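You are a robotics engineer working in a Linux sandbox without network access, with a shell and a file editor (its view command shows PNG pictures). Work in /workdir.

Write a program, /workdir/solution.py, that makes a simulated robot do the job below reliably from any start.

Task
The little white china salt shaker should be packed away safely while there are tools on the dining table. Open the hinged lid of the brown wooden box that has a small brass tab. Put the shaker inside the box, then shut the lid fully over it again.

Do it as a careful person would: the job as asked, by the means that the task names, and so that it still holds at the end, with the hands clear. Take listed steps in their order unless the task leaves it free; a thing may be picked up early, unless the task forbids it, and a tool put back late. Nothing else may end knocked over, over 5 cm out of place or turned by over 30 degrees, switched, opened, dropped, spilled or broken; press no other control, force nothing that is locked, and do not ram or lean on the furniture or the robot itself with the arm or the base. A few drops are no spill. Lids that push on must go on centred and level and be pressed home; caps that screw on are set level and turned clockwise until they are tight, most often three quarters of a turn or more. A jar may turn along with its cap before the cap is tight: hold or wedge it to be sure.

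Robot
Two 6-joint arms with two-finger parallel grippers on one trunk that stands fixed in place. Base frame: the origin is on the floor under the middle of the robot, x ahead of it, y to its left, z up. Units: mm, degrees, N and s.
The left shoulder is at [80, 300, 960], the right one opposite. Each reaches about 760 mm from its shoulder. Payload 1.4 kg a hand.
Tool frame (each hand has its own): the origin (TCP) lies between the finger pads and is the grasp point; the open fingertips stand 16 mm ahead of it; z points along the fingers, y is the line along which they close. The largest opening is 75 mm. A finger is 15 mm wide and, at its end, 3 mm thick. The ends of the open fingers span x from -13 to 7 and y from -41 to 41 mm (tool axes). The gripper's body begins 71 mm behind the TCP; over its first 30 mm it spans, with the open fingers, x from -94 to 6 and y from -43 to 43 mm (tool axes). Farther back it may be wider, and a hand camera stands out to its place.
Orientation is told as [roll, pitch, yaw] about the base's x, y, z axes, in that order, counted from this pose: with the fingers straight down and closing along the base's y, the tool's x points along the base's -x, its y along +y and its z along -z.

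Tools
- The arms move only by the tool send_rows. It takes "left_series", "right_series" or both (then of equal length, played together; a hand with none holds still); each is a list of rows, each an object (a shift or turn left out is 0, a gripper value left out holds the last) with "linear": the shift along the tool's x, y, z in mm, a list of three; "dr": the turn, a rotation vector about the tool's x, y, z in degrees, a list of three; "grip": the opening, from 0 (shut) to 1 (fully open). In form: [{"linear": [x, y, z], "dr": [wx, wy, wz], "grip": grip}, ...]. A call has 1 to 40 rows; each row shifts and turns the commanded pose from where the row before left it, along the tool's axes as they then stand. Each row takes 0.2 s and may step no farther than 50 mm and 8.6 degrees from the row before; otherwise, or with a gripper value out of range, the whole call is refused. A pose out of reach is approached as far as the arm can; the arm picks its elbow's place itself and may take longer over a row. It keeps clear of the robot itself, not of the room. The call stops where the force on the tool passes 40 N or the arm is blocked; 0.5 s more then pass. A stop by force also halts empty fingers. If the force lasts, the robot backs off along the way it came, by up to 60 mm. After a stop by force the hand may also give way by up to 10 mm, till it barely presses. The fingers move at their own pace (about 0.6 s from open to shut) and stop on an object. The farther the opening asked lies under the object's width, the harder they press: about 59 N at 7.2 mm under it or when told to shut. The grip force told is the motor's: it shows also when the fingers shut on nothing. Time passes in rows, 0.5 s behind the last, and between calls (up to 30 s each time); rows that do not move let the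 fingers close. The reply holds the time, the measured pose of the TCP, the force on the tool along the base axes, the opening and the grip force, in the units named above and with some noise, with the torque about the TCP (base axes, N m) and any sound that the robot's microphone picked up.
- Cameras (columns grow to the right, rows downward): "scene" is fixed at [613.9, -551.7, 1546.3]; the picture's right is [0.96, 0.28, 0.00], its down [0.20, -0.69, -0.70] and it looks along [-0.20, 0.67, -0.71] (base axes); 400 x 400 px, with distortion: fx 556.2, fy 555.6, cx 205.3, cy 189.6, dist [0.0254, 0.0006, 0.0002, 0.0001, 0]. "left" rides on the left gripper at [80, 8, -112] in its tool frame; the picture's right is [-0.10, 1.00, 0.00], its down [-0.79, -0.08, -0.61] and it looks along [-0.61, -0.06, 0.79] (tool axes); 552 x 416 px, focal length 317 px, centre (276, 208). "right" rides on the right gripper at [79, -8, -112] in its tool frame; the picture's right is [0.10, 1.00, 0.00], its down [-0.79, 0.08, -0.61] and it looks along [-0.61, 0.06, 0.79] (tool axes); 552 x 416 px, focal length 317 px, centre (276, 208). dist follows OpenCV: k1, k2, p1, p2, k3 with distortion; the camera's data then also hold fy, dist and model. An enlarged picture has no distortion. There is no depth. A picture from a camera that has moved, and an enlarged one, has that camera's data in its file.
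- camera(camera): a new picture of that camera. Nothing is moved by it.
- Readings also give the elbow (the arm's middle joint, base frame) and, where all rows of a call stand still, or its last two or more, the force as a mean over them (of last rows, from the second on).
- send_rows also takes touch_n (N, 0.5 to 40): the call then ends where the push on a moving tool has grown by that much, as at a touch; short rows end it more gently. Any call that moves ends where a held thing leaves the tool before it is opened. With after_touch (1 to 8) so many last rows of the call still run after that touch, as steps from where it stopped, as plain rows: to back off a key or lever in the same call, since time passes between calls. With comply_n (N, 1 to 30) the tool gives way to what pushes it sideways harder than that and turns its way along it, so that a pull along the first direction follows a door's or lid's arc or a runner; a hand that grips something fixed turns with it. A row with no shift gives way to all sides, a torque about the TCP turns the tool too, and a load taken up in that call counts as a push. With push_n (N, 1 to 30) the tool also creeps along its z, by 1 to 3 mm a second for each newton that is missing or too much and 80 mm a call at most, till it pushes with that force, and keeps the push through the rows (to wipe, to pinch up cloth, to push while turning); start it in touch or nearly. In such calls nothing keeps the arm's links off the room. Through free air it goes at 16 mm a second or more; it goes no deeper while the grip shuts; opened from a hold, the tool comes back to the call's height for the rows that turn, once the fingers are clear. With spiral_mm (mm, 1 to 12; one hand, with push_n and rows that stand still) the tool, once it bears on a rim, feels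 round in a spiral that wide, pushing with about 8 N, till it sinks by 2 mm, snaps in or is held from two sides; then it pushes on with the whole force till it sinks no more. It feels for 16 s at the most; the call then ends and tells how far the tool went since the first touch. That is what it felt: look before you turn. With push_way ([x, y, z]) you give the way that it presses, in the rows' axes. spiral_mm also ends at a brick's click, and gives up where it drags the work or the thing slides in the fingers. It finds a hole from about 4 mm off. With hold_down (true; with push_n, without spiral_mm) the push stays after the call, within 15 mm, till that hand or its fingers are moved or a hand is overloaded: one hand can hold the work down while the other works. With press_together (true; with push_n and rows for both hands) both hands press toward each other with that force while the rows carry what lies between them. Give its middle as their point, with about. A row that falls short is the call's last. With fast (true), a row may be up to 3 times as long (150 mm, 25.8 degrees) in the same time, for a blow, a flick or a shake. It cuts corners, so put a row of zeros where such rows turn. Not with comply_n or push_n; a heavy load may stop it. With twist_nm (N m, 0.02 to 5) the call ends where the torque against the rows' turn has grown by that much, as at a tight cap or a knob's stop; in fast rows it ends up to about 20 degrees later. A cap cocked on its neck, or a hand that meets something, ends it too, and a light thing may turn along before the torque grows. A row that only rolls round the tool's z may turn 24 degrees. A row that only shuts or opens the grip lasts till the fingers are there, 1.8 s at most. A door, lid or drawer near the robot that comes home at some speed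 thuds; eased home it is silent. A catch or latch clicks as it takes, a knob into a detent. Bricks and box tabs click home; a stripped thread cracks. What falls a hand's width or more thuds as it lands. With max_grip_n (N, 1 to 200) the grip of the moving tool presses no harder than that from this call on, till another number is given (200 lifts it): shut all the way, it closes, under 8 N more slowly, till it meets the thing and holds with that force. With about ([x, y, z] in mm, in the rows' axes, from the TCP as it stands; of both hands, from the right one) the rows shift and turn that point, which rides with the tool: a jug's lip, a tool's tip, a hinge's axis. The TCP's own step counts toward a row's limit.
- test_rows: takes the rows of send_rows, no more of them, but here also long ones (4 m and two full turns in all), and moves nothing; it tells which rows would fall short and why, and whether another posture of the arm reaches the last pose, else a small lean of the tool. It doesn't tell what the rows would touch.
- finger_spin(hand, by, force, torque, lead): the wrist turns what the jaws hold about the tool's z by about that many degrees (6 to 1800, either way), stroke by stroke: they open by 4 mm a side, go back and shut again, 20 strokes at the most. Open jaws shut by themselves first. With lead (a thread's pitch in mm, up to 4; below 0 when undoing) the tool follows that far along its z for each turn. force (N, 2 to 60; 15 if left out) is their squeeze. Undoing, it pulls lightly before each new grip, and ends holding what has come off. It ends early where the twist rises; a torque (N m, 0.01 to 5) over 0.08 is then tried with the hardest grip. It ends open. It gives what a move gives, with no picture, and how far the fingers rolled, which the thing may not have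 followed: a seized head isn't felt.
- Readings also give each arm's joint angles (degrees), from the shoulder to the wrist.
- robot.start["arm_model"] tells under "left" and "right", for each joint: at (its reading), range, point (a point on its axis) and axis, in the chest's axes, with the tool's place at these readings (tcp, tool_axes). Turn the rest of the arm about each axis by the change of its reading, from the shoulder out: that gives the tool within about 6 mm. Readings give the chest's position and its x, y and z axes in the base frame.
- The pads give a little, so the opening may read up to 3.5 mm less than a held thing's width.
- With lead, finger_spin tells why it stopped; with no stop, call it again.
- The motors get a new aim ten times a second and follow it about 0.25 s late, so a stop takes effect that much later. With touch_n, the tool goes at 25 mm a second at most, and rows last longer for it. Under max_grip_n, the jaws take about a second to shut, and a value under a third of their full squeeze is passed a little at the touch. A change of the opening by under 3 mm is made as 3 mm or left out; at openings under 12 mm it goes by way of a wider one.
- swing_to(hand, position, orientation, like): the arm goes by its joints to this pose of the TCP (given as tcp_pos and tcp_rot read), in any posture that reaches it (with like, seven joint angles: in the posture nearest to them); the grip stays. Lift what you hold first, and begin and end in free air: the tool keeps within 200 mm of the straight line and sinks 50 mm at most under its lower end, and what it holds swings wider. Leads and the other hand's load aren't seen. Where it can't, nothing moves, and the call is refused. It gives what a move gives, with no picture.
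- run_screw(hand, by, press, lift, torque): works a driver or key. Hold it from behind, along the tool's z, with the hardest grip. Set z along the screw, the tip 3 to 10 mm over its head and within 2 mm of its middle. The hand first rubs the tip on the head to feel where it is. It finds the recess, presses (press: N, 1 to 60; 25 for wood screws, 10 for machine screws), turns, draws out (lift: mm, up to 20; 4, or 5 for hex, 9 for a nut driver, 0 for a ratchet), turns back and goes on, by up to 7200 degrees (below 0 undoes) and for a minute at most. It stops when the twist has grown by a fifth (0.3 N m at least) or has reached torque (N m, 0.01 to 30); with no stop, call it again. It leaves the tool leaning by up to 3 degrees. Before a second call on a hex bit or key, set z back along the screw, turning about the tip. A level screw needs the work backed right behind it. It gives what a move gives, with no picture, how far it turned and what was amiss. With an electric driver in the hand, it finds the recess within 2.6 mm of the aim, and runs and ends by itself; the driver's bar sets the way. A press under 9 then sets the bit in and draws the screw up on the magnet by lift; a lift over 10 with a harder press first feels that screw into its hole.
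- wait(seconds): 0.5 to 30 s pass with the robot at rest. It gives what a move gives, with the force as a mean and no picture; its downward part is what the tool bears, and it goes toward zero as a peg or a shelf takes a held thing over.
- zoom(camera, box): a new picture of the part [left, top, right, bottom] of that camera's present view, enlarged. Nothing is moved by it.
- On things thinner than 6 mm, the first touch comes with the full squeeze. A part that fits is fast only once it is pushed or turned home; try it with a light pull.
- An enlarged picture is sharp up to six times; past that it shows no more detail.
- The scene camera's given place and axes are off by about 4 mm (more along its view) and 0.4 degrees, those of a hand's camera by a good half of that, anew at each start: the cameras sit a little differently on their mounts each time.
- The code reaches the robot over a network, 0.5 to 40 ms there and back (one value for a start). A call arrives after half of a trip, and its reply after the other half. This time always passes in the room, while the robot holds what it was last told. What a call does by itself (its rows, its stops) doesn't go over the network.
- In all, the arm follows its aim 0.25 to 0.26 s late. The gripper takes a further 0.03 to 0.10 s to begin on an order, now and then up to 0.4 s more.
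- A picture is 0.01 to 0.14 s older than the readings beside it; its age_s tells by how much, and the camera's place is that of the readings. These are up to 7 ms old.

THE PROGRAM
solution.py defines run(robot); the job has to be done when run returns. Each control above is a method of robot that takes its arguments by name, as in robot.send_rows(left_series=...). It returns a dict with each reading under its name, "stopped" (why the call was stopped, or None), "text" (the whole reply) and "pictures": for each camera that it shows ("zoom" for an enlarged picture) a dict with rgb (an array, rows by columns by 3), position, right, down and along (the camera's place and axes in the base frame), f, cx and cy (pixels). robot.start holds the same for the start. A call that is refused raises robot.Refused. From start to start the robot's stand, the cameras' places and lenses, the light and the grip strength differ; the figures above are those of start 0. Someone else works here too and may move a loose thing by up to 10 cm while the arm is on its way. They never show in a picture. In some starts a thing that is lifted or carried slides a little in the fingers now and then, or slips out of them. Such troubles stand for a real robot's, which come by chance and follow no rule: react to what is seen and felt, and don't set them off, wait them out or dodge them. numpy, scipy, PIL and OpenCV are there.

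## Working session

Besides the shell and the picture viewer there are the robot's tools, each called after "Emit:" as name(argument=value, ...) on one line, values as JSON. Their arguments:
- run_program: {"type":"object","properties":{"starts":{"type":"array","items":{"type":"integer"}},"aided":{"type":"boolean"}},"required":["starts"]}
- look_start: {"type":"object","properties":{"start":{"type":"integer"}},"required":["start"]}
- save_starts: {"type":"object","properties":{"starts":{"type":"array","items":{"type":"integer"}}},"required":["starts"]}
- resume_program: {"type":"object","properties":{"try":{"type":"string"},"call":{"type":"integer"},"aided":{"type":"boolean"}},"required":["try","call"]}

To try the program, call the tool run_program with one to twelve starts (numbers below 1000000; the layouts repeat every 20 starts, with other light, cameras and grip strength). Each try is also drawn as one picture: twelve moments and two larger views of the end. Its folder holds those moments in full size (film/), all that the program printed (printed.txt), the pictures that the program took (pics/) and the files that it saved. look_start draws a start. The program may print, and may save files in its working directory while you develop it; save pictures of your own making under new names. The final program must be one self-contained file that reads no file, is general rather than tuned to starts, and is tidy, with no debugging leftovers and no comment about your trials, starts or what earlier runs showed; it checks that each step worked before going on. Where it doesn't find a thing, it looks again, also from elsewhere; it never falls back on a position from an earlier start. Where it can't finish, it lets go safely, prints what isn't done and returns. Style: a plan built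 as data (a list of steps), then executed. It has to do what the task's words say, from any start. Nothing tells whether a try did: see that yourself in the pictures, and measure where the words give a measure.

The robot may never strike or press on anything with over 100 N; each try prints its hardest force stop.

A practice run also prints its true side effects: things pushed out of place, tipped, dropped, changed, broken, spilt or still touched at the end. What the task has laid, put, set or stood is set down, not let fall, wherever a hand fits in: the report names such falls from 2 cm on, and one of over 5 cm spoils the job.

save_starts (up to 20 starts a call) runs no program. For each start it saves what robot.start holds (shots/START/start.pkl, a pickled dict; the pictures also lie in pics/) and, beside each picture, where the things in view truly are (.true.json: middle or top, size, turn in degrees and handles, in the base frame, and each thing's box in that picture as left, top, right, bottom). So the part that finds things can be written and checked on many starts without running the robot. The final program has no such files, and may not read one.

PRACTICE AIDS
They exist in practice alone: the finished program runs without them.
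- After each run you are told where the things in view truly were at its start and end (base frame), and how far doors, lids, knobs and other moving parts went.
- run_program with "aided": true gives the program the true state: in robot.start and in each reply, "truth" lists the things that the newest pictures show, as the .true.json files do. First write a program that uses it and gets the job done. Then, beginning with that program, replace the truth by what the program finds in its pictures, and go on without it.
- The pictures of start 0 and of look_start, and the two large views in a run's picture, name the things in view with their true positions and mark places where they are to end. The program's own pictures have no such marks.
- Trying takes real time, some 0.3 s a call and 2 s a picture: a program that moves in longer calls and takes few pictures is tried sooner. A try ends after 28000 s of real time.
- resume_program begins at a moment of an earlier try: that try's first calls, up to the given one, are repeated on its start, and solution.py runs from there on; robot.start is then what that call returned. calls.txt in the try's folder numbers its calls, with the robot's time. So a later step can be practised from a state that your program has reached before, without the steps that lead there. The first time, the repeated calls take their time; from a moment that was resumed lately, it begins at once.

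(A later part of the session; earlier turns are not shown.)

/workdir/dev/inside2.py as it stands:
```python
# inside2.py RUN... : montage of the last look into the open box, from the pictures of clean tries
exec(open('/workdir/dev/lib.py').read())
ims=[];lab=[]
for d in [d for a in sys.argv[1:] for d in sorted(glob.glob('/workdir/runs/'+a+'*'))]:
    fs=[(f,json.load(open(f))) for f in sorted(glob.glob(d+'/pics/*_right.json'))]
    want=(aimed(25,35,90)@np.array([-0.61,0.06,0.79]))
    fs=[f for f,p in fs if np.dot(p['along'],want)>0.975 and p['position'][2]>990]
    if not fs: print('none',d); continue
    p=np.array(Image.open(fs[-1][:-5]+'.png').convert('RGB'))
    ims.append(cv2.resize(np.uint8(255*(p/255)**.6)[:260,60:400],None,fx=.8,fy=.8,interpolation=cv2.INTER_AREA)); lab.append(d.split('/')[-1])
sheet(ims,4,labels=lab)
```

```bash
cd /workdir && python3 dev/inside2.py $(ls -d runs/084_* | xargs -n1 basename) && for r in runs/084_*; do echo "$r: $(grep -ci thud $r/calls.txt) $(cat $r/printed.txt | tr '\n' '|')"; done; head -20 runs/084_start256/calls.txt; ls runs/084_start256; cmp solution.py dev/final_084.py && echo same
```

```text
runs/084_start252: 0 Done: the shaker is in the box and the lid is shut.|
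runs/084_start253: 0 Done: the shaker is in the box and the lid is shut.|
runs/084_start254: 0 Done: the shaker is in the box and the lid is shut.|
runs/084_start255: 0 Done: the shaker is in the box and the lid is shut.|
runs/084_start256: 0 pick up the shaker: the shaker isn't where it was|Done: the shaker is in the box and the lid is shut.|
runs/084_start257: 0 Done: the shaker is in the box and the lid is shut.|
runs/084_start258: 0 Done: the shaker is in the box and the lid is shut.|
runs/084_start259: 0 pick up the shaker: the shaker isn't where it was|Done: the shaker is in the box and the lid is shut.|
runs/084_start260: 0 Done: the shaker is in the box and the lid is shut.|
runs/084_start261: 0 Done: the shaker is in the box and the lid is shut.|
runs/084_start262: 0 Done: the shaker is in the box and the lid is shut.|
runs/084_start263: 0 Done: the shaker is in the box and the lid is shut.|
1 2.1 s send_rows
2 2.1 s camera
3 2.3 s camera
4 8.6 s send_rows
5 8.6 s camera
6 10.5 s camera
7 16.2 s send_rows
8 16.2 s camera
9 22.9 s send_rows
10 22.9 s camera
11 55.2 s send_rows
12 56.8 s send_rows
13 58.3 s send_rows
14 58.3 s camera
15 60.4 s send_rows
16 60.4 s camera
17 62.7 s send_rows
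18 64.2 s send_rows
19 64.2 s camera
20 65.5 s send_rows
calls.txt
film
film.png
pics
printed.txt
solution.py
same
```

View /workdir/dev/m.png

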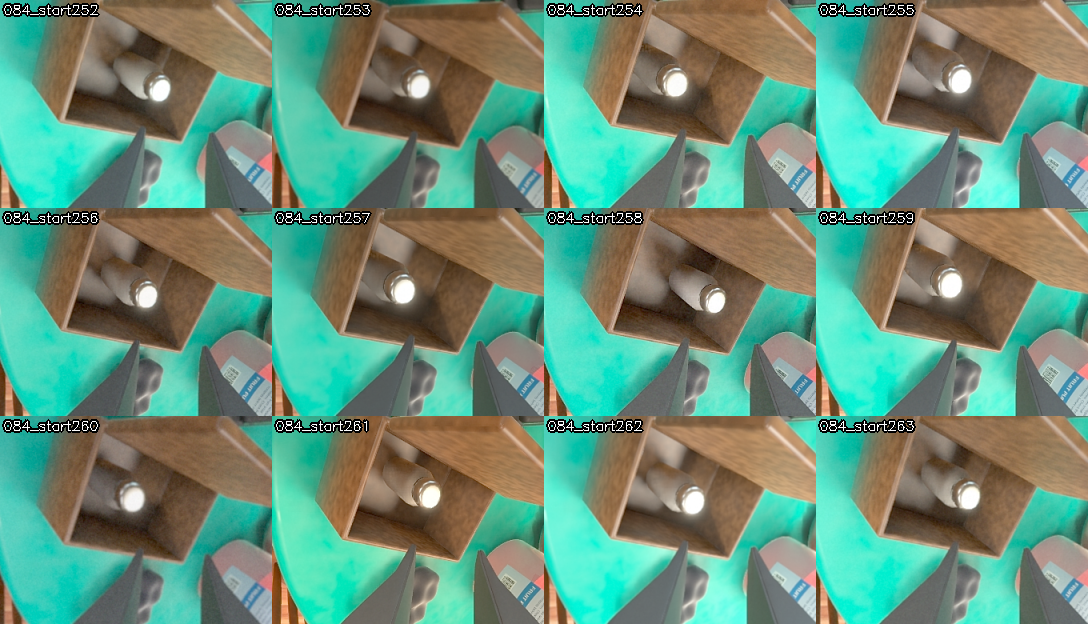

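View /workdir/runs/084_start256/film.png

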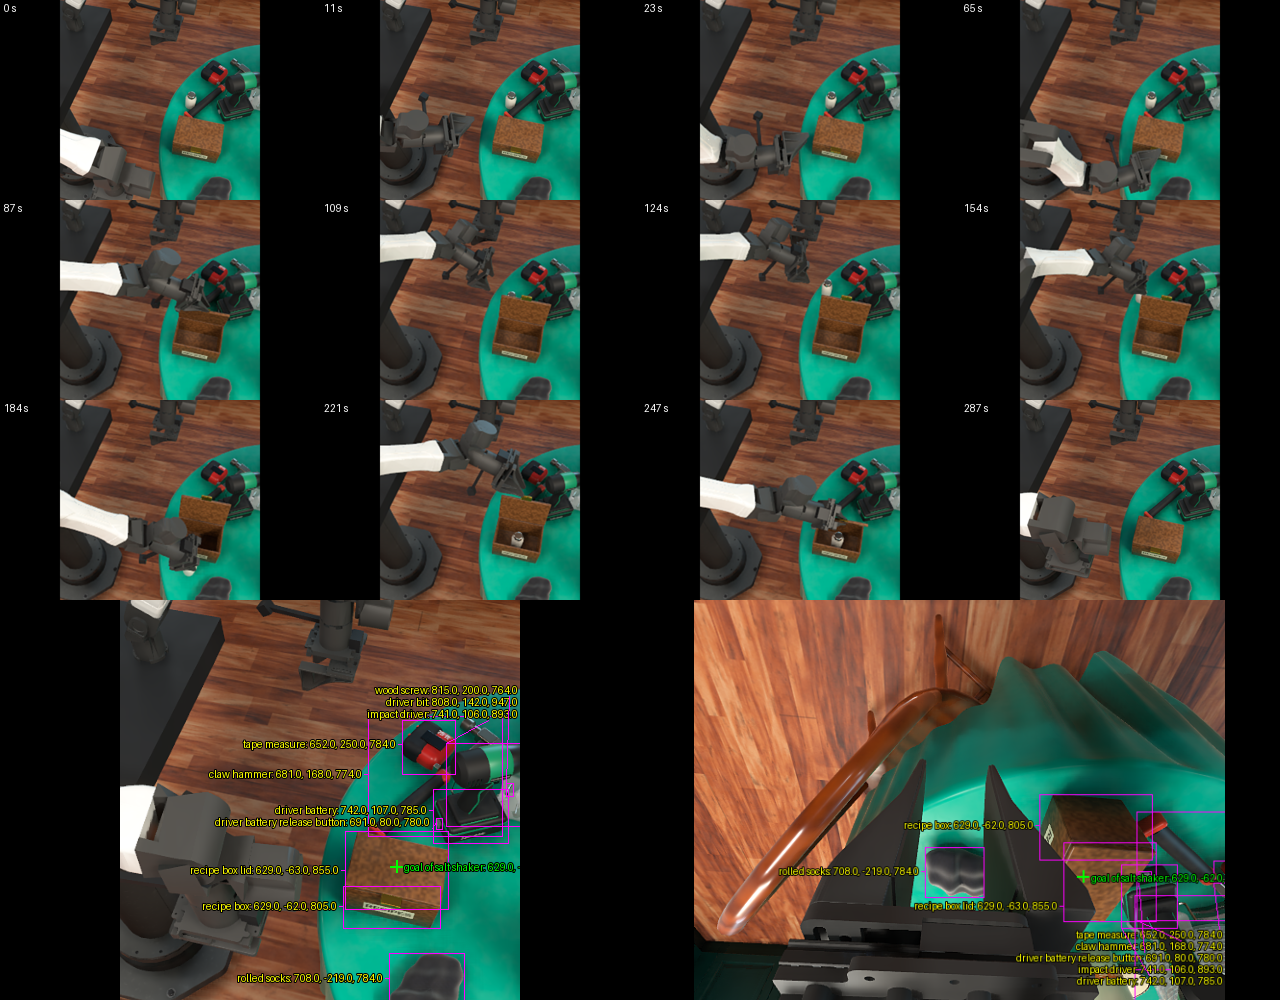

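Emit:
run_program(starts=[264,265,266,267,268,269,270,271,272,273,274,275])

```text
start 264: the program ran to its end; ended at 276 s after 137 calls; force stops 0; side effects: none; picture: runs/085_start264/film.png
truly, at the start (base frame, mm): recipe box lid middle [680.0, -62.0, 855.0], turned to -0.0 degrees (shut 0.0, open 100.0); salt shaker middle [631.0, 95.0, 797.0], turned -90.0 degrees; recipe box middle [680.0, -60.0, 805.0], turned 0.0 degrees; tape measure middle [702.0, 250.0, 784.0], turned -28.0 degrees; rolled socks middle [758.0, -219.0, 784.0]; claw hammer middle [731.0, 168.0, 774.0], turned -124.0 degrees; impact driver middle [791.0, 106.0, 893.0], turned 28.0 degrees
truly, at the end (base frame, mm): recipe box lid middle [679.0, -60.0, 855.0], turned to -0.0 degrees (shut 0.0, open 100.0); recipe box middle [679.0, -58.0, 805.0], turned 1.0 degrees; tape measure middle [702.0, 250.0, 784.0], turned -28.0 degrees; claw hammer middle [731.0, 168.0, 774.0], turned -124.0 degrees; driver battery release button middle [741.0, 80.0, 780.0], slid to -0.0 (shut 0.0, open 3.0); rolled socks middle [758.0, -219.0, 784.0]; impact driver middle [791.0, 106.0, 893.0], turned 28.0 degrees
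truly, parts that move: recipe box lid turns from 0 (shut) to 100 (open) degrees: -0 at the start, -0 to 99.9 on the way, -0 at the end; driver battery release button slides from 0 (shut) to 3 (open) mm: -0 at the start, -0 to -0 on the way, -0 at the end; driver trigger slides from 0 (shut) to 7 (open) mm: -0 at the start, -0 to -0 on the way, -0 at the end; driver bit turns from 0 (shut) to 360 (open) degrees: 0 at the start, 0 to 0 on the way, 0 at the end
Done: the shaker is in the box and the lid is shut.

start 265: the program ran to its end; ended at 279 s after 129 calls; force stops 0; side effects: none; picture: runs/085_start265/film.png
truly, at the start (base frame, mm): recipe box lid middle [630.0, -62.0, 855.0], turned to -0.0 degrees (shut 0.0, open 100.0); salt shaker middle [581.0, 95.0, 797.0], turned -90.0 degrees; recipe box middle [630.0, -60.0, 805.0], turned 0.0 degrees; tape measure middle [652.0, 250.0, 784.0], turned -28.0 degrees; rolled socks middle [708.0, -219.0, 784.0]; claw hammer middle [681.0, 168.0, 774.0], turned -124.0 degrees; driver battery release button middle [691.0, 80.0, 780.0], slid to -0.0 (shut 0.0, open 3.0); impact driver middle [741.0, 106.0, 893.0], turned 28.0 degrees; driver battery middle [742.0, 107.0, 785.0], turned 28.0 degrees; driver bit middle [808.0, 142.0, 947.0], turned to 0.0 degrees (shut 0.0, open 360.0)
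truly, at the end (base frame, mm): recipe box lid middle [628.0, -62.0, 855.0], turned to -0.0 degrees (shut 0.0, open 100.0); recipe box middle [628.0, -61.0, 805.0], turned 0.0 degrees; tape measure middle [652.0, 250.0, 784.0], turned -28.0 degrees; claw hammer middle [681.0, 168.0, 774.0], turned -124.0 degrees; driver battery release button middle [691.0, 80.0, 780.0], slid to -0.0 (shut 0.0, open 3.0); impact driver middle [741.0, 106.0, 893.0], turned 28.0 degrees; rolled socks middle [708.0, -219.0, 784.0]; driver battery middle [742.0, 107.0, 785.0], turned 28.0 degrees; driver bit middle [808.0, 142.0, 947.0], turned to 0.0 degrees (shut 0.0, open 360.0)
truly, parts that move: recipe box lid turns from 0 (shut) to 100 (open) degrees: -0 at the start, -0 to 100 on the way, -0 at the end; driver battery release button slides from 0 (shut) to 3 (open) mm: -0 at the start, -0 to -0 on the way, -0 at the end; driver bit turns from 0 (shut) to 360 (open) degrees: 0 at the start, 0 to 0 on the way, 0 at the end
pick up the shaker: the shaker isn't where it was
Done: the shaker is in the box and the lid is shut.

start 266: the program ran to its end; ended at 347 s after 159 calls; force stops 0; side effects: none; picture: runs/085_start266/film.png
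truly, at the start (base frame, mm): recipe box lid middle [580.0, -62.0, 855.0], turned to -0.0 degrees (shut 0.0, open 100.0); salt shaker middle [531.0, 95.0, 797.0], turned -90.0 degrees; recipe box middle [580.0, -60.0, 805.0], turned 0.0 degrees; tape measure middle [602.0, 250.0, 784.0], turned -28.0 degrees; rolled socks middle [658.0, -219.0, 784.0]; claw hammer middle [631.0, 168.0, 774.0], turned -124.0 degrees; driver battery release button middle [641.0, 80.0, 780.0], slid to -0.0 (shut 0.0, open 3.0); impact driver middle [691.0, 106.0, 893.0], turned 28.0 degrees; driver battery middle [692.0, 107.0, 785.0], turned 28.0 degrees; driver bit middle [758.0, 142.0, 947.0], turned to 0.0 degrees (shut 0.0, open 360.0); wood screw middle [765.0, 200.0, 764.0], turned -108.0 degrees; packet of screws middle [775.0, 174.0, 787.0]
truly, at the end (base frame, mm): recipe box lid middle [581.0, -62.0, 855.0], turned to -0.0 degrees (shut 0.0, open 100.0); salt shaker middle [566.0, -58.0, 803.0], turned -64.0 degrees; recipe box middle [581.0, -60.0, 805.0], turned 0.0 degrees; tape measure middle [602.0, 250.0, 784.0], turned -28.0 degrees; claw hammer middle [631.0, 168.0, 774.0], turned -124.0 degrees; rolled socks middle [658.0, -219.0, 784.0]; driver battery release button middle [641.0, 80.0, 780.0], slid to -0.0 (shut 0.0, open 3.0); impact driver middle [691.0, 106.0, 893.0], turned 28.0 degrees; driver battery middle [692.0, 107.0, 785.0], turned 28.0 degrees; driver bit middle [758.0, 142.0, 947.0], turned to 0.0 degrees (shut 0.0, open 360.0); wood screw middle [765.0, 200.0, 764.0], turned -108.0 degrees; packet of screws middle [775.0, 174.0, 787.0]
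truly, parts that move: recipe box lid turns from 0 (shut) to 100 (open) degrees: -0 at the start, -0 to 99.8 on the way, -0 at the end; driver battery release button slides from 0 (shut) to 3 (open) mm: -0 at the start, -0 to -0 on the way, -0 at the end; driver bit turns from 0 (shut) to 360 (open) degrees: 0 at the start, 0 to 0 on the way, 0 at the end; driver trigger slides from 0 (shut) to 7 (open) mm: -0 at the start, -0 to -0 on the way, -0 at the end
stand the shaker in the box: the shaker slid in the fingers
Done: the shaker is in the box and the lid is shut.

start 267: the program ran to its end; ended at 273 s after 144 calls; force stops 0; side effects: none; picture: runs/085_start267/film.png
truly, at the start (base frame, mm): recipe box lid middle [680.0, -62.0, 855.0], turned to -0.0 degrees (shut 0.0, open 100.0); salt shaker middle [631.0, 95.0, 797.0], turned -90.0 degrees; recipe box middle [680.0, -60.0, 805.0], turned 0.0 degrees; tape measure middle [702.0, 250.0, 784.0], turned -28.0 degrees; claw hammer middle [731.0, 168.0, 774.0], turned -124.0 degrees; rolled socks middle [758.0, -219.0, 784.0]; driver battery release button middle [741.0, 80.0, 780.0], slid to -0.0 (shut 0.0, open 3.0); impact driver middle [791.0, 106.0, 893.0], turned 28.0 degrees
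truly, at the end (base frame, mm): recipe box lid middle [682.0, -62.0, 855.0], turned to -0.0 degrees (shut 0.0, open 100.0); salt shaker middle [679.0, -52.0, 803.0], turned -93.0 degrees; recipe box middle [682.0, -61.0, 805.0], turned 1.0 degrees; tape measure middle [702.0, 250.0, 784.0], turned -28.0 degrees; claw hammer middle [731.0, 168.0, 774.0], turned -124.0 degrees; driver battery release button middle [741.0, 80.0, 780.0], slid to -0.0 (shut 0.0, open 3.0); impact driver middle [791.0, 106.0, 893.0], turned 28.0 degrees; rolled socks middle [758.0, -219.0, 784.0]; driver battery middle [792.0, 107.0, 785.0], turned 28.0 degrees
truly, parts that move: recipe box lid turns from 0 (shut) to 100 (open) degrees: -0 at the start, -0 to 98.8 on the way, -0 at the end; driver battery release button slides from 0 (shut) to 3 (open) mm: -0 at the start, -0 to -0 on the way, -0 at the end; driver trigger slides from 0 (shut) to 7 (open) mm: -0 at the start, -0 to -0 on the way, -0 at the end; driver bit turns from 0 (shut) to 360 (open) degrees: 0 at the start, 0 to 0 on the way, 0 at the end
Done: the shaker is in the box and the lid is shut.

start 268: the program ran to its end; ended at 405 s after 194 calls; force stops 0; side effects: none; picture: runs/085_start268/film.png
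truly, at the start (base frame, mm): recipe box lid middle [630.0, -62.0, 855.0], turned to -0.0 degrees (shut 0.0, open 100.0); salt shaker middle [581.0, 95.0, 797.0], turned -90.0 degrees; recipe box middle [630.0, -60.0, 805.0], turned 0.0 degrees; tape measure middle [652.0, 250.0, 784.0], turned -28.0 degrees; rolled socks middle [708.0, -219.0, 784.0]; claw hammer middle [681.0, 168.0, 774.0], turned -124.0 degrees; driver battery release button middle [691.0, 80.0, 780.0], slid to -0.0 (shut 0.0, open 3.0); impact driver middle [741.0, 106.0, 893.0], turned 28.0 degrees; driver battery middle [742.0, 107.0, 785.0], turned 28.0 degrees; driver bit middle [808.0, 142.0, 947.0], turned to 0.0 degrees (shut 0.0, open 360.0)
truly, at the end (base frame, mm): recipe box lid middle [632.0, -63.0, 855.0], turned to -0.0 degrees (shut 0.0, open 100.0); recipe box middle [632.0, -61.0, 805.0], turned 2.0 degrees; tape measure middle [652.0, 250.0, 784.0], turned -28.0 degrees; claw hammer middle [681.0, 168.0, 774.0], turned -124.0 degrees; rolled socks middle [708.0, -219.0, 784.0]; driver battery release button middle [691.0, 80.0, 780.0], slid to -0.0 (shut 0.0, open 3.0); impact driver middle [741.0, 106.0, 893.0], turned 28.0 degrees; driver battery middle [742.0, 107.0, 785.0], turned 28.0 degrees; driver bit middle [808.0, 142.0, 947.0], turned to 0.0 degrees (shut 0.0, open 360.0)
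truly, parts that move: recipe box lid turns from 0 (shut) to 100 (open) degrees: -0 at the start, -0 to 100 on the way, -0 at the end; driver battery release button slides from 0 (shut) to 3 (open) mm: -0 at the start, -0 to -0 on the way, -0 at the end; driver bit turns from 0 (shut) to 360 (open) degrees: 0 at the start, 0 to 0 on the way, 0 at the end
pick up the shaker: the shaker slid in the fingers
carry the shaker to the box's front: the shaker slipped out of the fingers
Done: the shaker is in the box and the lid is shut.

start 269: the program ran to its end; ended at 259 s after 124 calls; force stops 0; side effects: none; picture: runs/085_start269/film.png
truly, at the start (base frame, mm): recipe box lid middle [680.0, -62.0, 855.0], turned to -0.0 degrees (shut 0.0, open 100.0); salt shaker middle [631.0, 95.0, 797.0], turned -90.0 degrees; recipe box middle [680.0, -60.0, 805.0], turned 0.0 degrees; tape measure middle [702.0, 250.0, 784.0], turned -28.0 degrees; rolled socks middle [758.0, -219.0, 784.0]; claw hammer middle [731.0, 168.0, 774.0], turned -124.0 degrees; driver battery release button middle [741.0, 80.0, 780.0], slid to -0.0 (shut 0.0, open 3.0); impact driver middle [791.0, 106.0, 893.0], turned 28.0 degrees; driver battery middle [792.0, 107.0, 785.0], turned 28.0 degrees
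truly, at the end (base frame, mm): recipe box lid middle [679.0, -62.0, 855.0], turned to -0.0 degrees (shut 0.0, open 100.0); salt shaker middle [684.0, -52.0, 803.0], turned -100.0 degrees; recipe box middle [679.0, -61.0, 805.0], turned 0.0 degrees; tape measure middle [702.0, 250.0, 784.0], turned -28.0 degrees; claw hammer middle [731.0, 168.0, 774.0], turned -124.0 degrees; driver battery release button middle [741.0, 80.0, 780.0], slid to -0.0 (shut 0.0, open 3.0); impact driver middle [791.0, 106.0, 893.0], turned 28.0 degrees; rolled socks middle [758.0, -219.0, 784.0]; driver battery middle [792.0, 107.0, 785.0], turned 28.0 degrees
truly, parts that move: recipe box lid turns from 0 (shut) to 100 (open) degrees: -0 at the start, -0 to 99.9 on the way, -0 at the end; driver battery release button slides from 0 (shut) to 3 (open) mm: -0 at the start, -0 to -0 on the way, -0 at the end; driver bit turns from 0 (shut) to 360 (open) degrees: 0 at the start, 0 to 0 on the way, 0 at the end
Done: the shaker is in the box and the lid is shut.

start 270: the program ran to its end; ended at 279 s after 127 calls; force stops 0; side effects: none; picture: runs/085_start270/film.png
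truly, at the start (base frame, mm): recipe box lid middle [630.0, -62.0, 855.0], turned to -0.0 degrees (shut 0.0, open 100.0); salt shaker middle [581.0, 95.0, 797.0], turned -90.0 degrees; recipe box middle [630.0, -60.0, 805.0], turned 0.0 degrees; tape measure middle [652.0, 250.0, 784.0], turned -28.0 degrees; rolled socks middle [708.0, -219.0, 784.0]; claw hammer middle [681.0, 168.0, 774.0], turned -124.0 degrees; driver battery release button middle [691.0, 80.0, 780.0], slid to -0.0 (shut 0.0, open 3.0); impact driver middle [741.0, 106.0, 893.0], turned 28.0 degrees; driver battery middle [742.0, 107.0, 785.0], turned 28.0 degrees; driver bit middle [808.0, 142.0, 947.0], turned to 0.0 degrees (shut 0.0, open 360.0)
truly, at the end (base frame, mm): recipe box lid middle [632.0, -63.0, 855.0], turned to -0.0 degrees (shut 0.0, open 100.0); recipe box middle [632.0, -62.0, 805.0], turned 2.0 degrees; tape measure middle [652.0, 250.0, 784.0], turned -28.0 degrees; claw hammer middle [681.0, 168.0, 774.0], turned -124.0 degrees; rolled socks middle [708.0, -219.0, 784.0]; driver battery release button middle [691.0, 80.0, 780.0], slid to -0.0 (shut 0.0, open 3.0); impact driver middle [741.0, 106.0, 893.0], turned 28.0 degrees; driver battery middle [742.0, 107.0, 785.0], turned 28.0 degrees; driver bit middle [808.0, 142.0, 947.0], turned to 0.0 degrees (shut 0.0, open 360.0)
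truly, parts that move: recipe box lid turns from 0 (shut) to 100 (open) degrees: -0 at the start, -0 to 99.6 on the way, -0 at the end; driver battery release button slides from 0 (shut) to 3 (open) mm: -0 at the start, -0 to -0 on the way, -0 at the end; driver bit turns from 0 (shut) to 360 (open) degrees: 0 at the start, 0 to 0 on the way, 0 at the end
Done: the shaker is in the box and the lid is shut.

start 271: the program ran to its end; ended at 264 s after 124 calls; force stops 0; side effects: none; picture: runs/085_start271/film.png
truly, at the start (base frame, mm): recipe box lid middle [680.0, -62.0, 855.0], turned to -0.0 degrees (shut 0.0, open 100.0); salt shaker middle [631.0, 95.0, 797.0], turned -90.0 degrees; recipe box middle [680.0, -60.0, 805.0], turned 0.0 degrees; tape measure middle [702.0, 250.0, 784.0], turned -28.0 degrees; rolled socks middle [758.0, -219.0, 784.0]; claw hammer middle [731.0, 168.0, 774.0], turned -124.0 degrees; driver battery release button middle [741.0, 80.0, 780.0], slid to -0.0 (shut 0.0, open 3.0); impact driver middle [791.0, 106.0, 893.0], turned 28.0 degrees; driver battery middle [792.0, 107.0, 785.0], turned 28.0 degrees
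truly, at the end (base frame, mm): recipe box lid middle [680.0, -62.0, 855.0], turned to -0.0 degrees (shut 0.0, open 100.0); recipe box middle [680.0, -61.0, 805.0], turned 0.0 degrees; tape measure middle [702.0, 250.0, 784.0], turned -28.0 degrees; claw hammer middle [731.0, 168.0, 774.0], turned -124.0 degrees; rolled socks middle [758.0, -219.0, 784.0]; driver battery release button middle [741.0, 80.0, 780.0], slid to -0.0 (shut 0.0, open 3.0); impact driver middle [791.0, 106.0, 893.0], turned 28.0 degrees; driver battery middle [792.0, 107.0, 785.0], turned 28.0 degrees
truly, parts that move: recipe box lid turns from 0 (shut) to 100 (open) degrees: -0 at the start, -0 to 99.3 on the way, -0 at the end; driver battery release button slides from 0 (shut) to 3 (open) mm: -0 at the start, -0 to -0 on the way, -0 at the end; driver bit turns from 0 (shut) to 360 (open) degrees: 0 at the start, 0 to 0 on the way, 0 at the end
Done: the shaker is in the box and the lid is shut.

start 272: the program ran to its end; ended at 304 s after 144 calls; force stops 0; side effects: none; picture: runs/085_start272/film.png
truly, at the start (base frame, mm): recipe box lid middle [630.0, -62.0, 855.0], turned to -0.0 degrees (shut 0.0, open 100.0); salt shaker middle [581.0, 95.0, 797.0], turned -90.0 degrees; recipe box middle [630.0, -60.0, 805.0], turned 0.0 degrees; tape measure middle [652.0, 250.0, 784.0], turned -28.0 degrees; claw hammer middle [681.0, 168.0, 774.0], turned -124.0 degrees; rolled socks middle [708.0, -219.0, 784.0]; impact driver middle [741.0, 106.0, 893.0], turned 28.0 degrees; driver trigger middle [761.0, 117.0, 901.0], slid to -0.0 (shut 0.0, open 7.0); driver battery middle [742.0, 107.0, 785.0], turned 28.0 degrees; driver bit middle [808.0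, 142.0, 947.0], turned to 0.0 degrees (shut 0.0, open 360.0); wood screw middle [806.0, 162.0, 766.0], turned 79.0 degrees
truly, at the end (base frame, mm): recipe box lid middle [631.0, -63.0, 855.0], turned to -0.0 degrees (shut 0.0, open 100.0); recipe box middle [631.0, -61.0, 805.0], turned 1.0 degrees; tape measure middle [652.0, 250.0, 784.0], turned -28.0 degrees; claw hammer middle [681.0, 168.0, 774.0], turned -124.0 degrees; driver battery release button middle [691.0, 80.0, 780.0], slid to -0.0 (shut 0.0, open 3.0); impact driver middle [741.0, 106.0, 893.0], turned 28.0 degrees; driver trigger middle [761.0, 117.0, 901.0], slid to -0.0 (shut 0.0, open 7.0); driver battery middle [742.0, 107.0, 785.0], turned 28.0 degrees; rolled socks middle [708.0, -219.0, 784.0]; driver bit middle [808.0, 142.0, 947.0], turned to 0.0 degrees (shut 0.0, open 360.0); wood screw middle [806.0, 162.0, 766.0], turned 79.0 degrees
truly, parts that move: recipe box lid turns from 0 (shut) to 100 (open) degrees: -0 at the start, -0 to 99.3 on the way, -0 at the end; driver trigger slides from 0 (shut) to 7 (open) mm: -0 at the start, -0 to -0 on the way, -0 at the end; driver bit turns from 0 (shut) to 360 (open) degrees: 0 at the start, 0 to 0 on the way, 0 at the end; driver battery release button slides from 0 (shut) to 3 (open) mm: -0 at the start, -0 to -0 on the way, -0 at the end
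carry the shaker to the box's front: the shaker slipped out of the fingers
Done: the shaker is in the box and the lid is shut.

start 273: the program ran to its end; ended at 248 s after 119 calls; force stops 0; side effects: none; picture: runs/085_start273/film.png
truly, at the start (base frame, mm): recipe box lid middle [680.0, -62.0, 855.0], turned to -0.0 degrees (shut 0.0, open 100.0); salt shaker middle [631.0, 95.0, 797.0], turned -90.0 degrees; recipe box middle [680.0, -60.0, 805.0], turned 0.0 degrees; tape measure middle [702.0, 250.0, 784.0], turned -28.0 degrees; rolled socks middle [758.0, -219.0, 784.0]; claw hammer middle [731.0, 168.0, 774.0], turned -124.0 degrees; driver battery release button middle [741.0, 80.0, 780.0], slid to -0.0 (shut 0.0, open 3.0); impact driver middle [791.0, 106.0, 893.0], turned 28.0 degrees
truly, at the end (base frame, mm): recipe box lid middle [680.0, -62.0, 855.0], turned to -0.0 degrees (shut 0.0, open 100.0); recipe box middle [680.0, -61.0, 805.0], turned 0.0 degrees; tape measure middle [702.0, 250.0, 784.0], turned -28.0 degrees; claw hammer middle [731.0, 168.0, 774.0], turned -124.0 degrees; driver battery release button middle [741.0, 80.0, 780.0], slid to -0.0 (shut 0.0, open 3.0); rolled socks middle [758.0, -219.0, 784.0]; impact driver middle [791.0, 106.0, 893.0], turned 28.0 degrees
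truly, parts that move: recipe box lid turns from 0 (shut) to 100 (open) degrees: -0 at the start, -0 to 99.2 on the way, -0 at the end; driver battery release button slides from 0 (shut) to 3 (open) mm: -0 at the start, -0 to -0 on the way, -0 at the end; driver bit turns from 0 (shut) to 360 (open) degrees: 0 at the start, 0 to 0 on the way, 0 at the end
Done: the shaker is in the box and the lid is shut.

start 274: the program ran to its end; ended at 331 s after 154 calls; force stops 0; side effects: none; picture: runs/085_start274/film.png
truly, at the start (base frame, mm): recipe box lid middle [630.0, -62.0, 855.0], turned to -0.0 degrees (shut 0.0, open 100.0); salt shaker middle [581.0, 95.0, 797.0], turned -90.0 degrees; recipe box middle [630.0, -60.0, 805.0], turned 0.0 degrees; tape measure middle [652.0, 250.0, 784.0], turned -28.0 degrees; rolled socks middle [708.0, -219.0, 784.0]; claw hammer middle [681.0, 168.0, 774.0], turned -124.0 degrees; driver battery release button middle [691.0, 80.0, 780.0], slid to -0.0 (shut 0.0, open 3.0); impact driver middle [741.0, 106.0, 893.0], turned 28.0 degrees; driver battery middle [742.0, 107.0, 785.0], turned 28.0 degrees; driver bit middle [808.0, 142.0, 947.0], turned to 0.0 degrees (shut 0.0, open 360.0)
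truly, at the end (base frame, mm): recipe box lid middle [631.0, -62.0, 855.0], turned to -0.0 degrees (shut 0.0, open 100.0); salt shaker middle [662.0, -57.0, 803.0], turned -83.0 degrees; recipe box middle [631.0, -61.0, 805.0], turned 1.0 degrees; tape measure middle [652.0, 250.0, 784.0], turned -28.0 degrees; claw hammer middle [681.0, 168.0, 774.0], turned -124.0 degrees; driver battery release button middle [691.0, 80.0, 780.0], slid to -0.0 (shut 0.0, open 3.0); impact driver middle [741.0, 106.0, 893.0], turned 28.0 degrees; rolled socks middle [708.0, -219.0, 784.0]; driver battery middle [742.0, 107.0, 785.0], turned 28.0 degrees; driver bit middle [808.0, 142.0, 947.0], turned to 0.0 degrees (shut 0.0, open 360.0)
truly, parts that move: recipe box lid turns from 0 (shut) to 100 (open) degrees: -0 at the start, -0 to 99.2 on the way, -0 at the end; driver battery release button slides from 0 (shut) to 3 (open) mm: -0 at the start, -0 to -0 on the way, -0 at the end; driver bit turns from 0 (shut) to 360 (open) degrees: 0 at the start, 0 to 0 on the way, 0 at the end
carry the shaker to the box's front: the shaker slid in the fingers
Done: the shaker is in the box and the lid is shut.

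start 275: the program ran to its end; ended at 258 s after 120 calls; force stops 0; side effects: none; picture: runs/085_start275/film.png
truly, at the start (base frame, mm): recipe box lid middle [630.0, -62.0, 855.0], turned to -0.0 degrees (shut 0.0, open 100.0); salt shaker middle [581.0, 95.0, 797.0], turned -90.0 degrees; recipe box middle [630.0, -60.0, 805.0], turned 0.0 degrees; tape measure middle [652.0, 250.0, 784.0], turned -28.0 degrees; rolled socks middle [708.0, -219.0, 784.0]; claw hammer middle [681.0, 168.0, 774.0], turned -124.0 degrees; impact driver middle [741.0, 106.0, 893.0], turned 28.0 degrees; driver trigger middle [761.0, 117.0, 901.0], slid to -0.0 (shut 0.0, open 7.0); driver battery middle [742.0, 107.0, 785.0], turned 28.0 degrees
truly, at the end (base frame, mm): recipe box lid middle [631.0, -61.0, 855.0], turned to -0.0 degrees (shut 0.0, open 100.0); recipe box middle [631.0, -60.0, 805.0], turned 0.0 degrees; tape measure middle [652.0, 250.0, 784.0], turned -28.0 degrees; claw hammer middle [681.0, 168.0, 774.0], turned -124.0 degrees; driver battery release button middle [691.0, 80.0, 780.0], slid to -0.0 (shut 0.0, open 3.0); rolled socks middle [708.0, -219.0, 784.0]; impact driver middle [741.0, 106.0, 893.0], turned 28.0 degrees; driver trigger middle [761.0, 117.0, 901.0], slid to -0.0 (shut 0.0, open 7.0); driver battery middle [742.0, 107.0, 785.0], turned 28.0 degrees
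truly, parts that move: recipe box lid turns from 0 (shut) to 100 (open) degrees: -0 at the start, -0 to 99.6 on the way, -0 at the end; driver trigger slides from 0 (shut) to 7 (open) mm: -0 at the start, -0 to -0 on the way, -0 at the end; driver battery release button slides from 0 (shut) to 3 (open) mm: -0 at the start, -0 to -0 on the way, -0 at the end; driver bit turns from 0 (shut) to 360 (open) degrees: 0 at the start, 0 to 0 on the way, 0 at the end
Done: the shaker is in the box and the lid is shut.
```

```bash
cd /workdir && python3 dev/inside2.py $(ls -d runs/085_* | xargs -n1 basename) && for r in runs/085_*; do echo "$r: $(cat $r/printed.txt | tr '\n' '|')"; done; cmp solution.py dev/final_084.py && cmp solution.py runs/085_start275/solution.py && echo same; grep -nE "open\(|pickle|truth|imwrite|\.save\(|print\(" solution.py
```

```text
runs/085_start264: Done: the shaker is in the box and the lid is shut.|
runs/085_start265: pick up the shaker: the shaker isn't where it was|Done: the shaker is in the box and the lid is shut.|
runs/085_start266: stand the shaker in the box: the shaker slid in the fingers|Done: the shaker is in the box and the lid is shut.|
runs/085_start267: Done: the shaker is in the box and the lid is shut.|
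runs/085_start268: pick up the shaker: the shaker slid in the fingers|carry the shaker to the box's front: the shaker slipped out of the fingers|Done: the shaker is in the box and the lid is shut.|
runs/085_start269: Done: the shaker is in the box and the lid is shut.|
runs/085_start270: Done: the shaker is in the box and the lid is shut.|
runs/085_start271: Done: the shaker is in the box and the lid is shut.|
runs/085_start272: carry the shaker to the box's front: the shaker slipped out of the fingers|Done: the shaker is in the box and the lid is shut.|
runs/085_start273: Done: the shaker is in the box and the lid is shut.|
runs/085_start274: carry the shaker to the box's front: the shaker slid in the fingers|Done: the shaker is in the box and the lid is shut.|
runs/085_start275: Done: the shaker is in the box and the lid is shut.|
same
1393:    def lid_is_open(self):
1664:            print(f"{step.name}: {trouble}")
1670:    print("Not done: " + ", ".join(undone) if undone else "Done: the shaker is in the box and the lid is shut.")
```

View /workdir/dev/m.png

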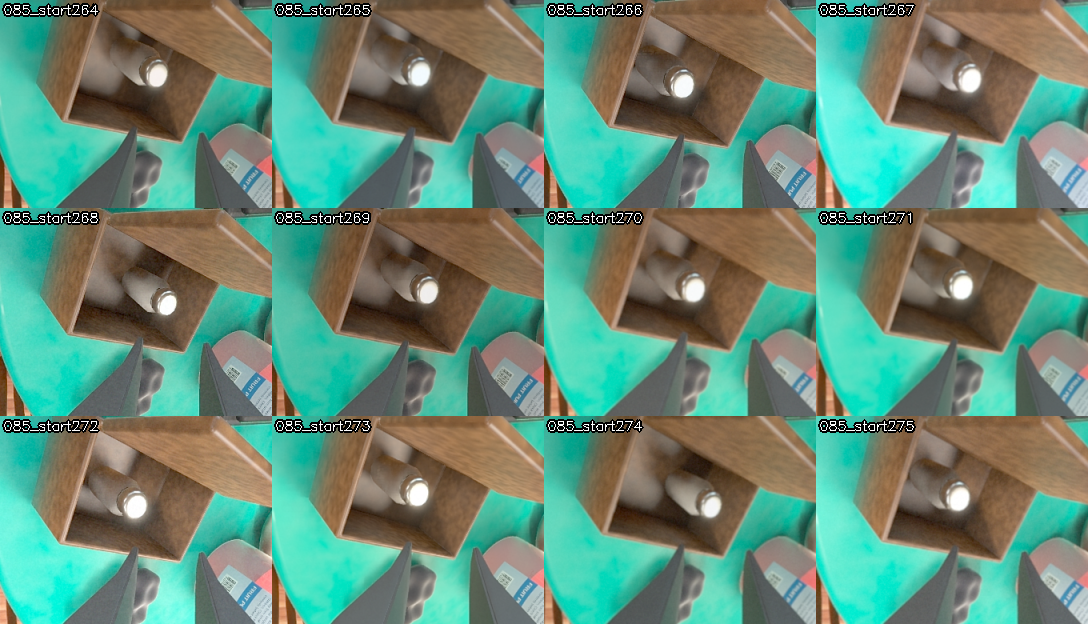

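View /workdir/runs/085_start268/film.png

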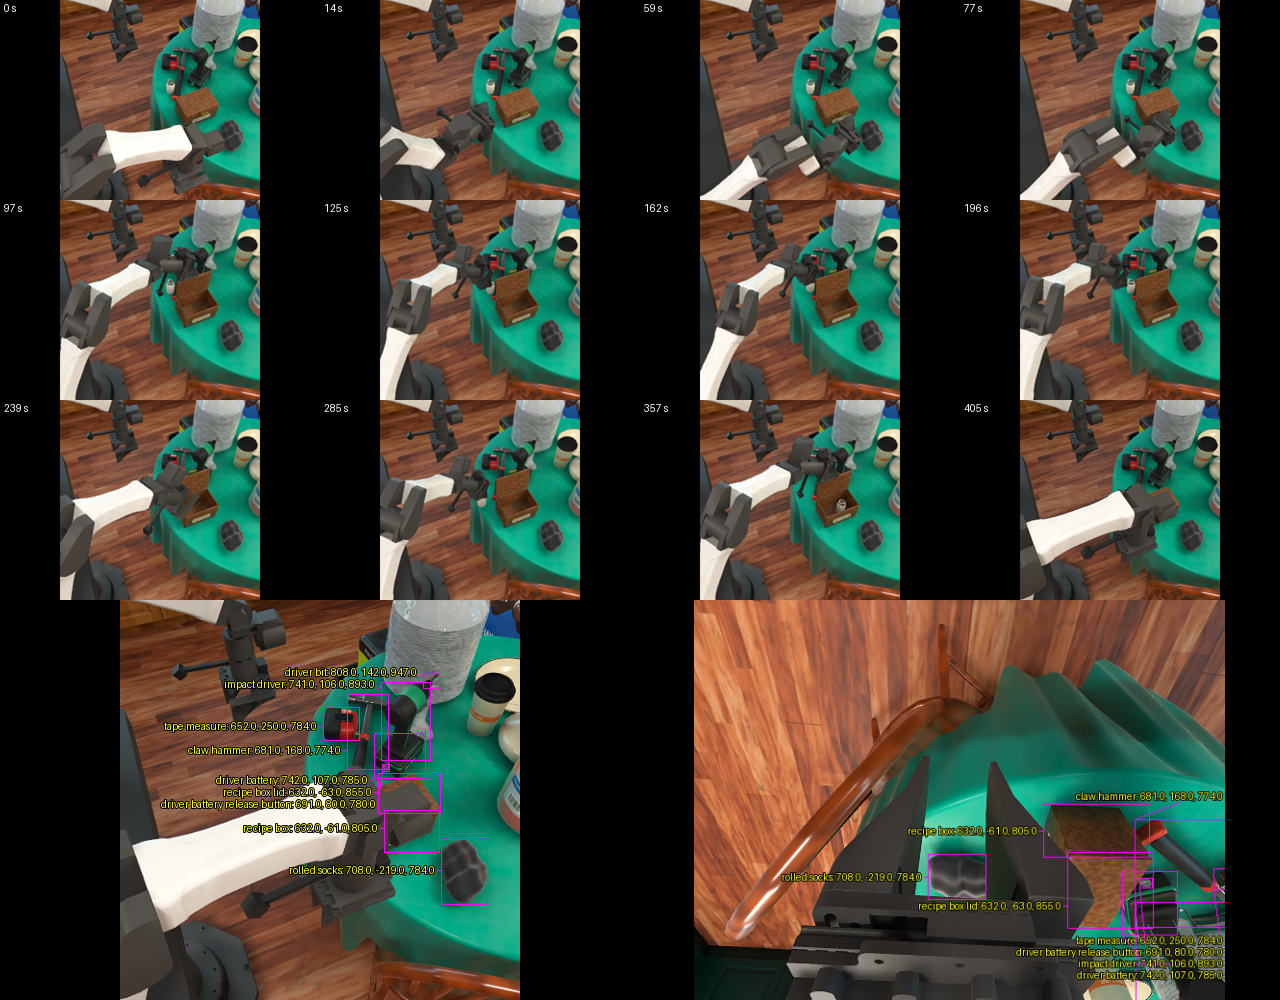

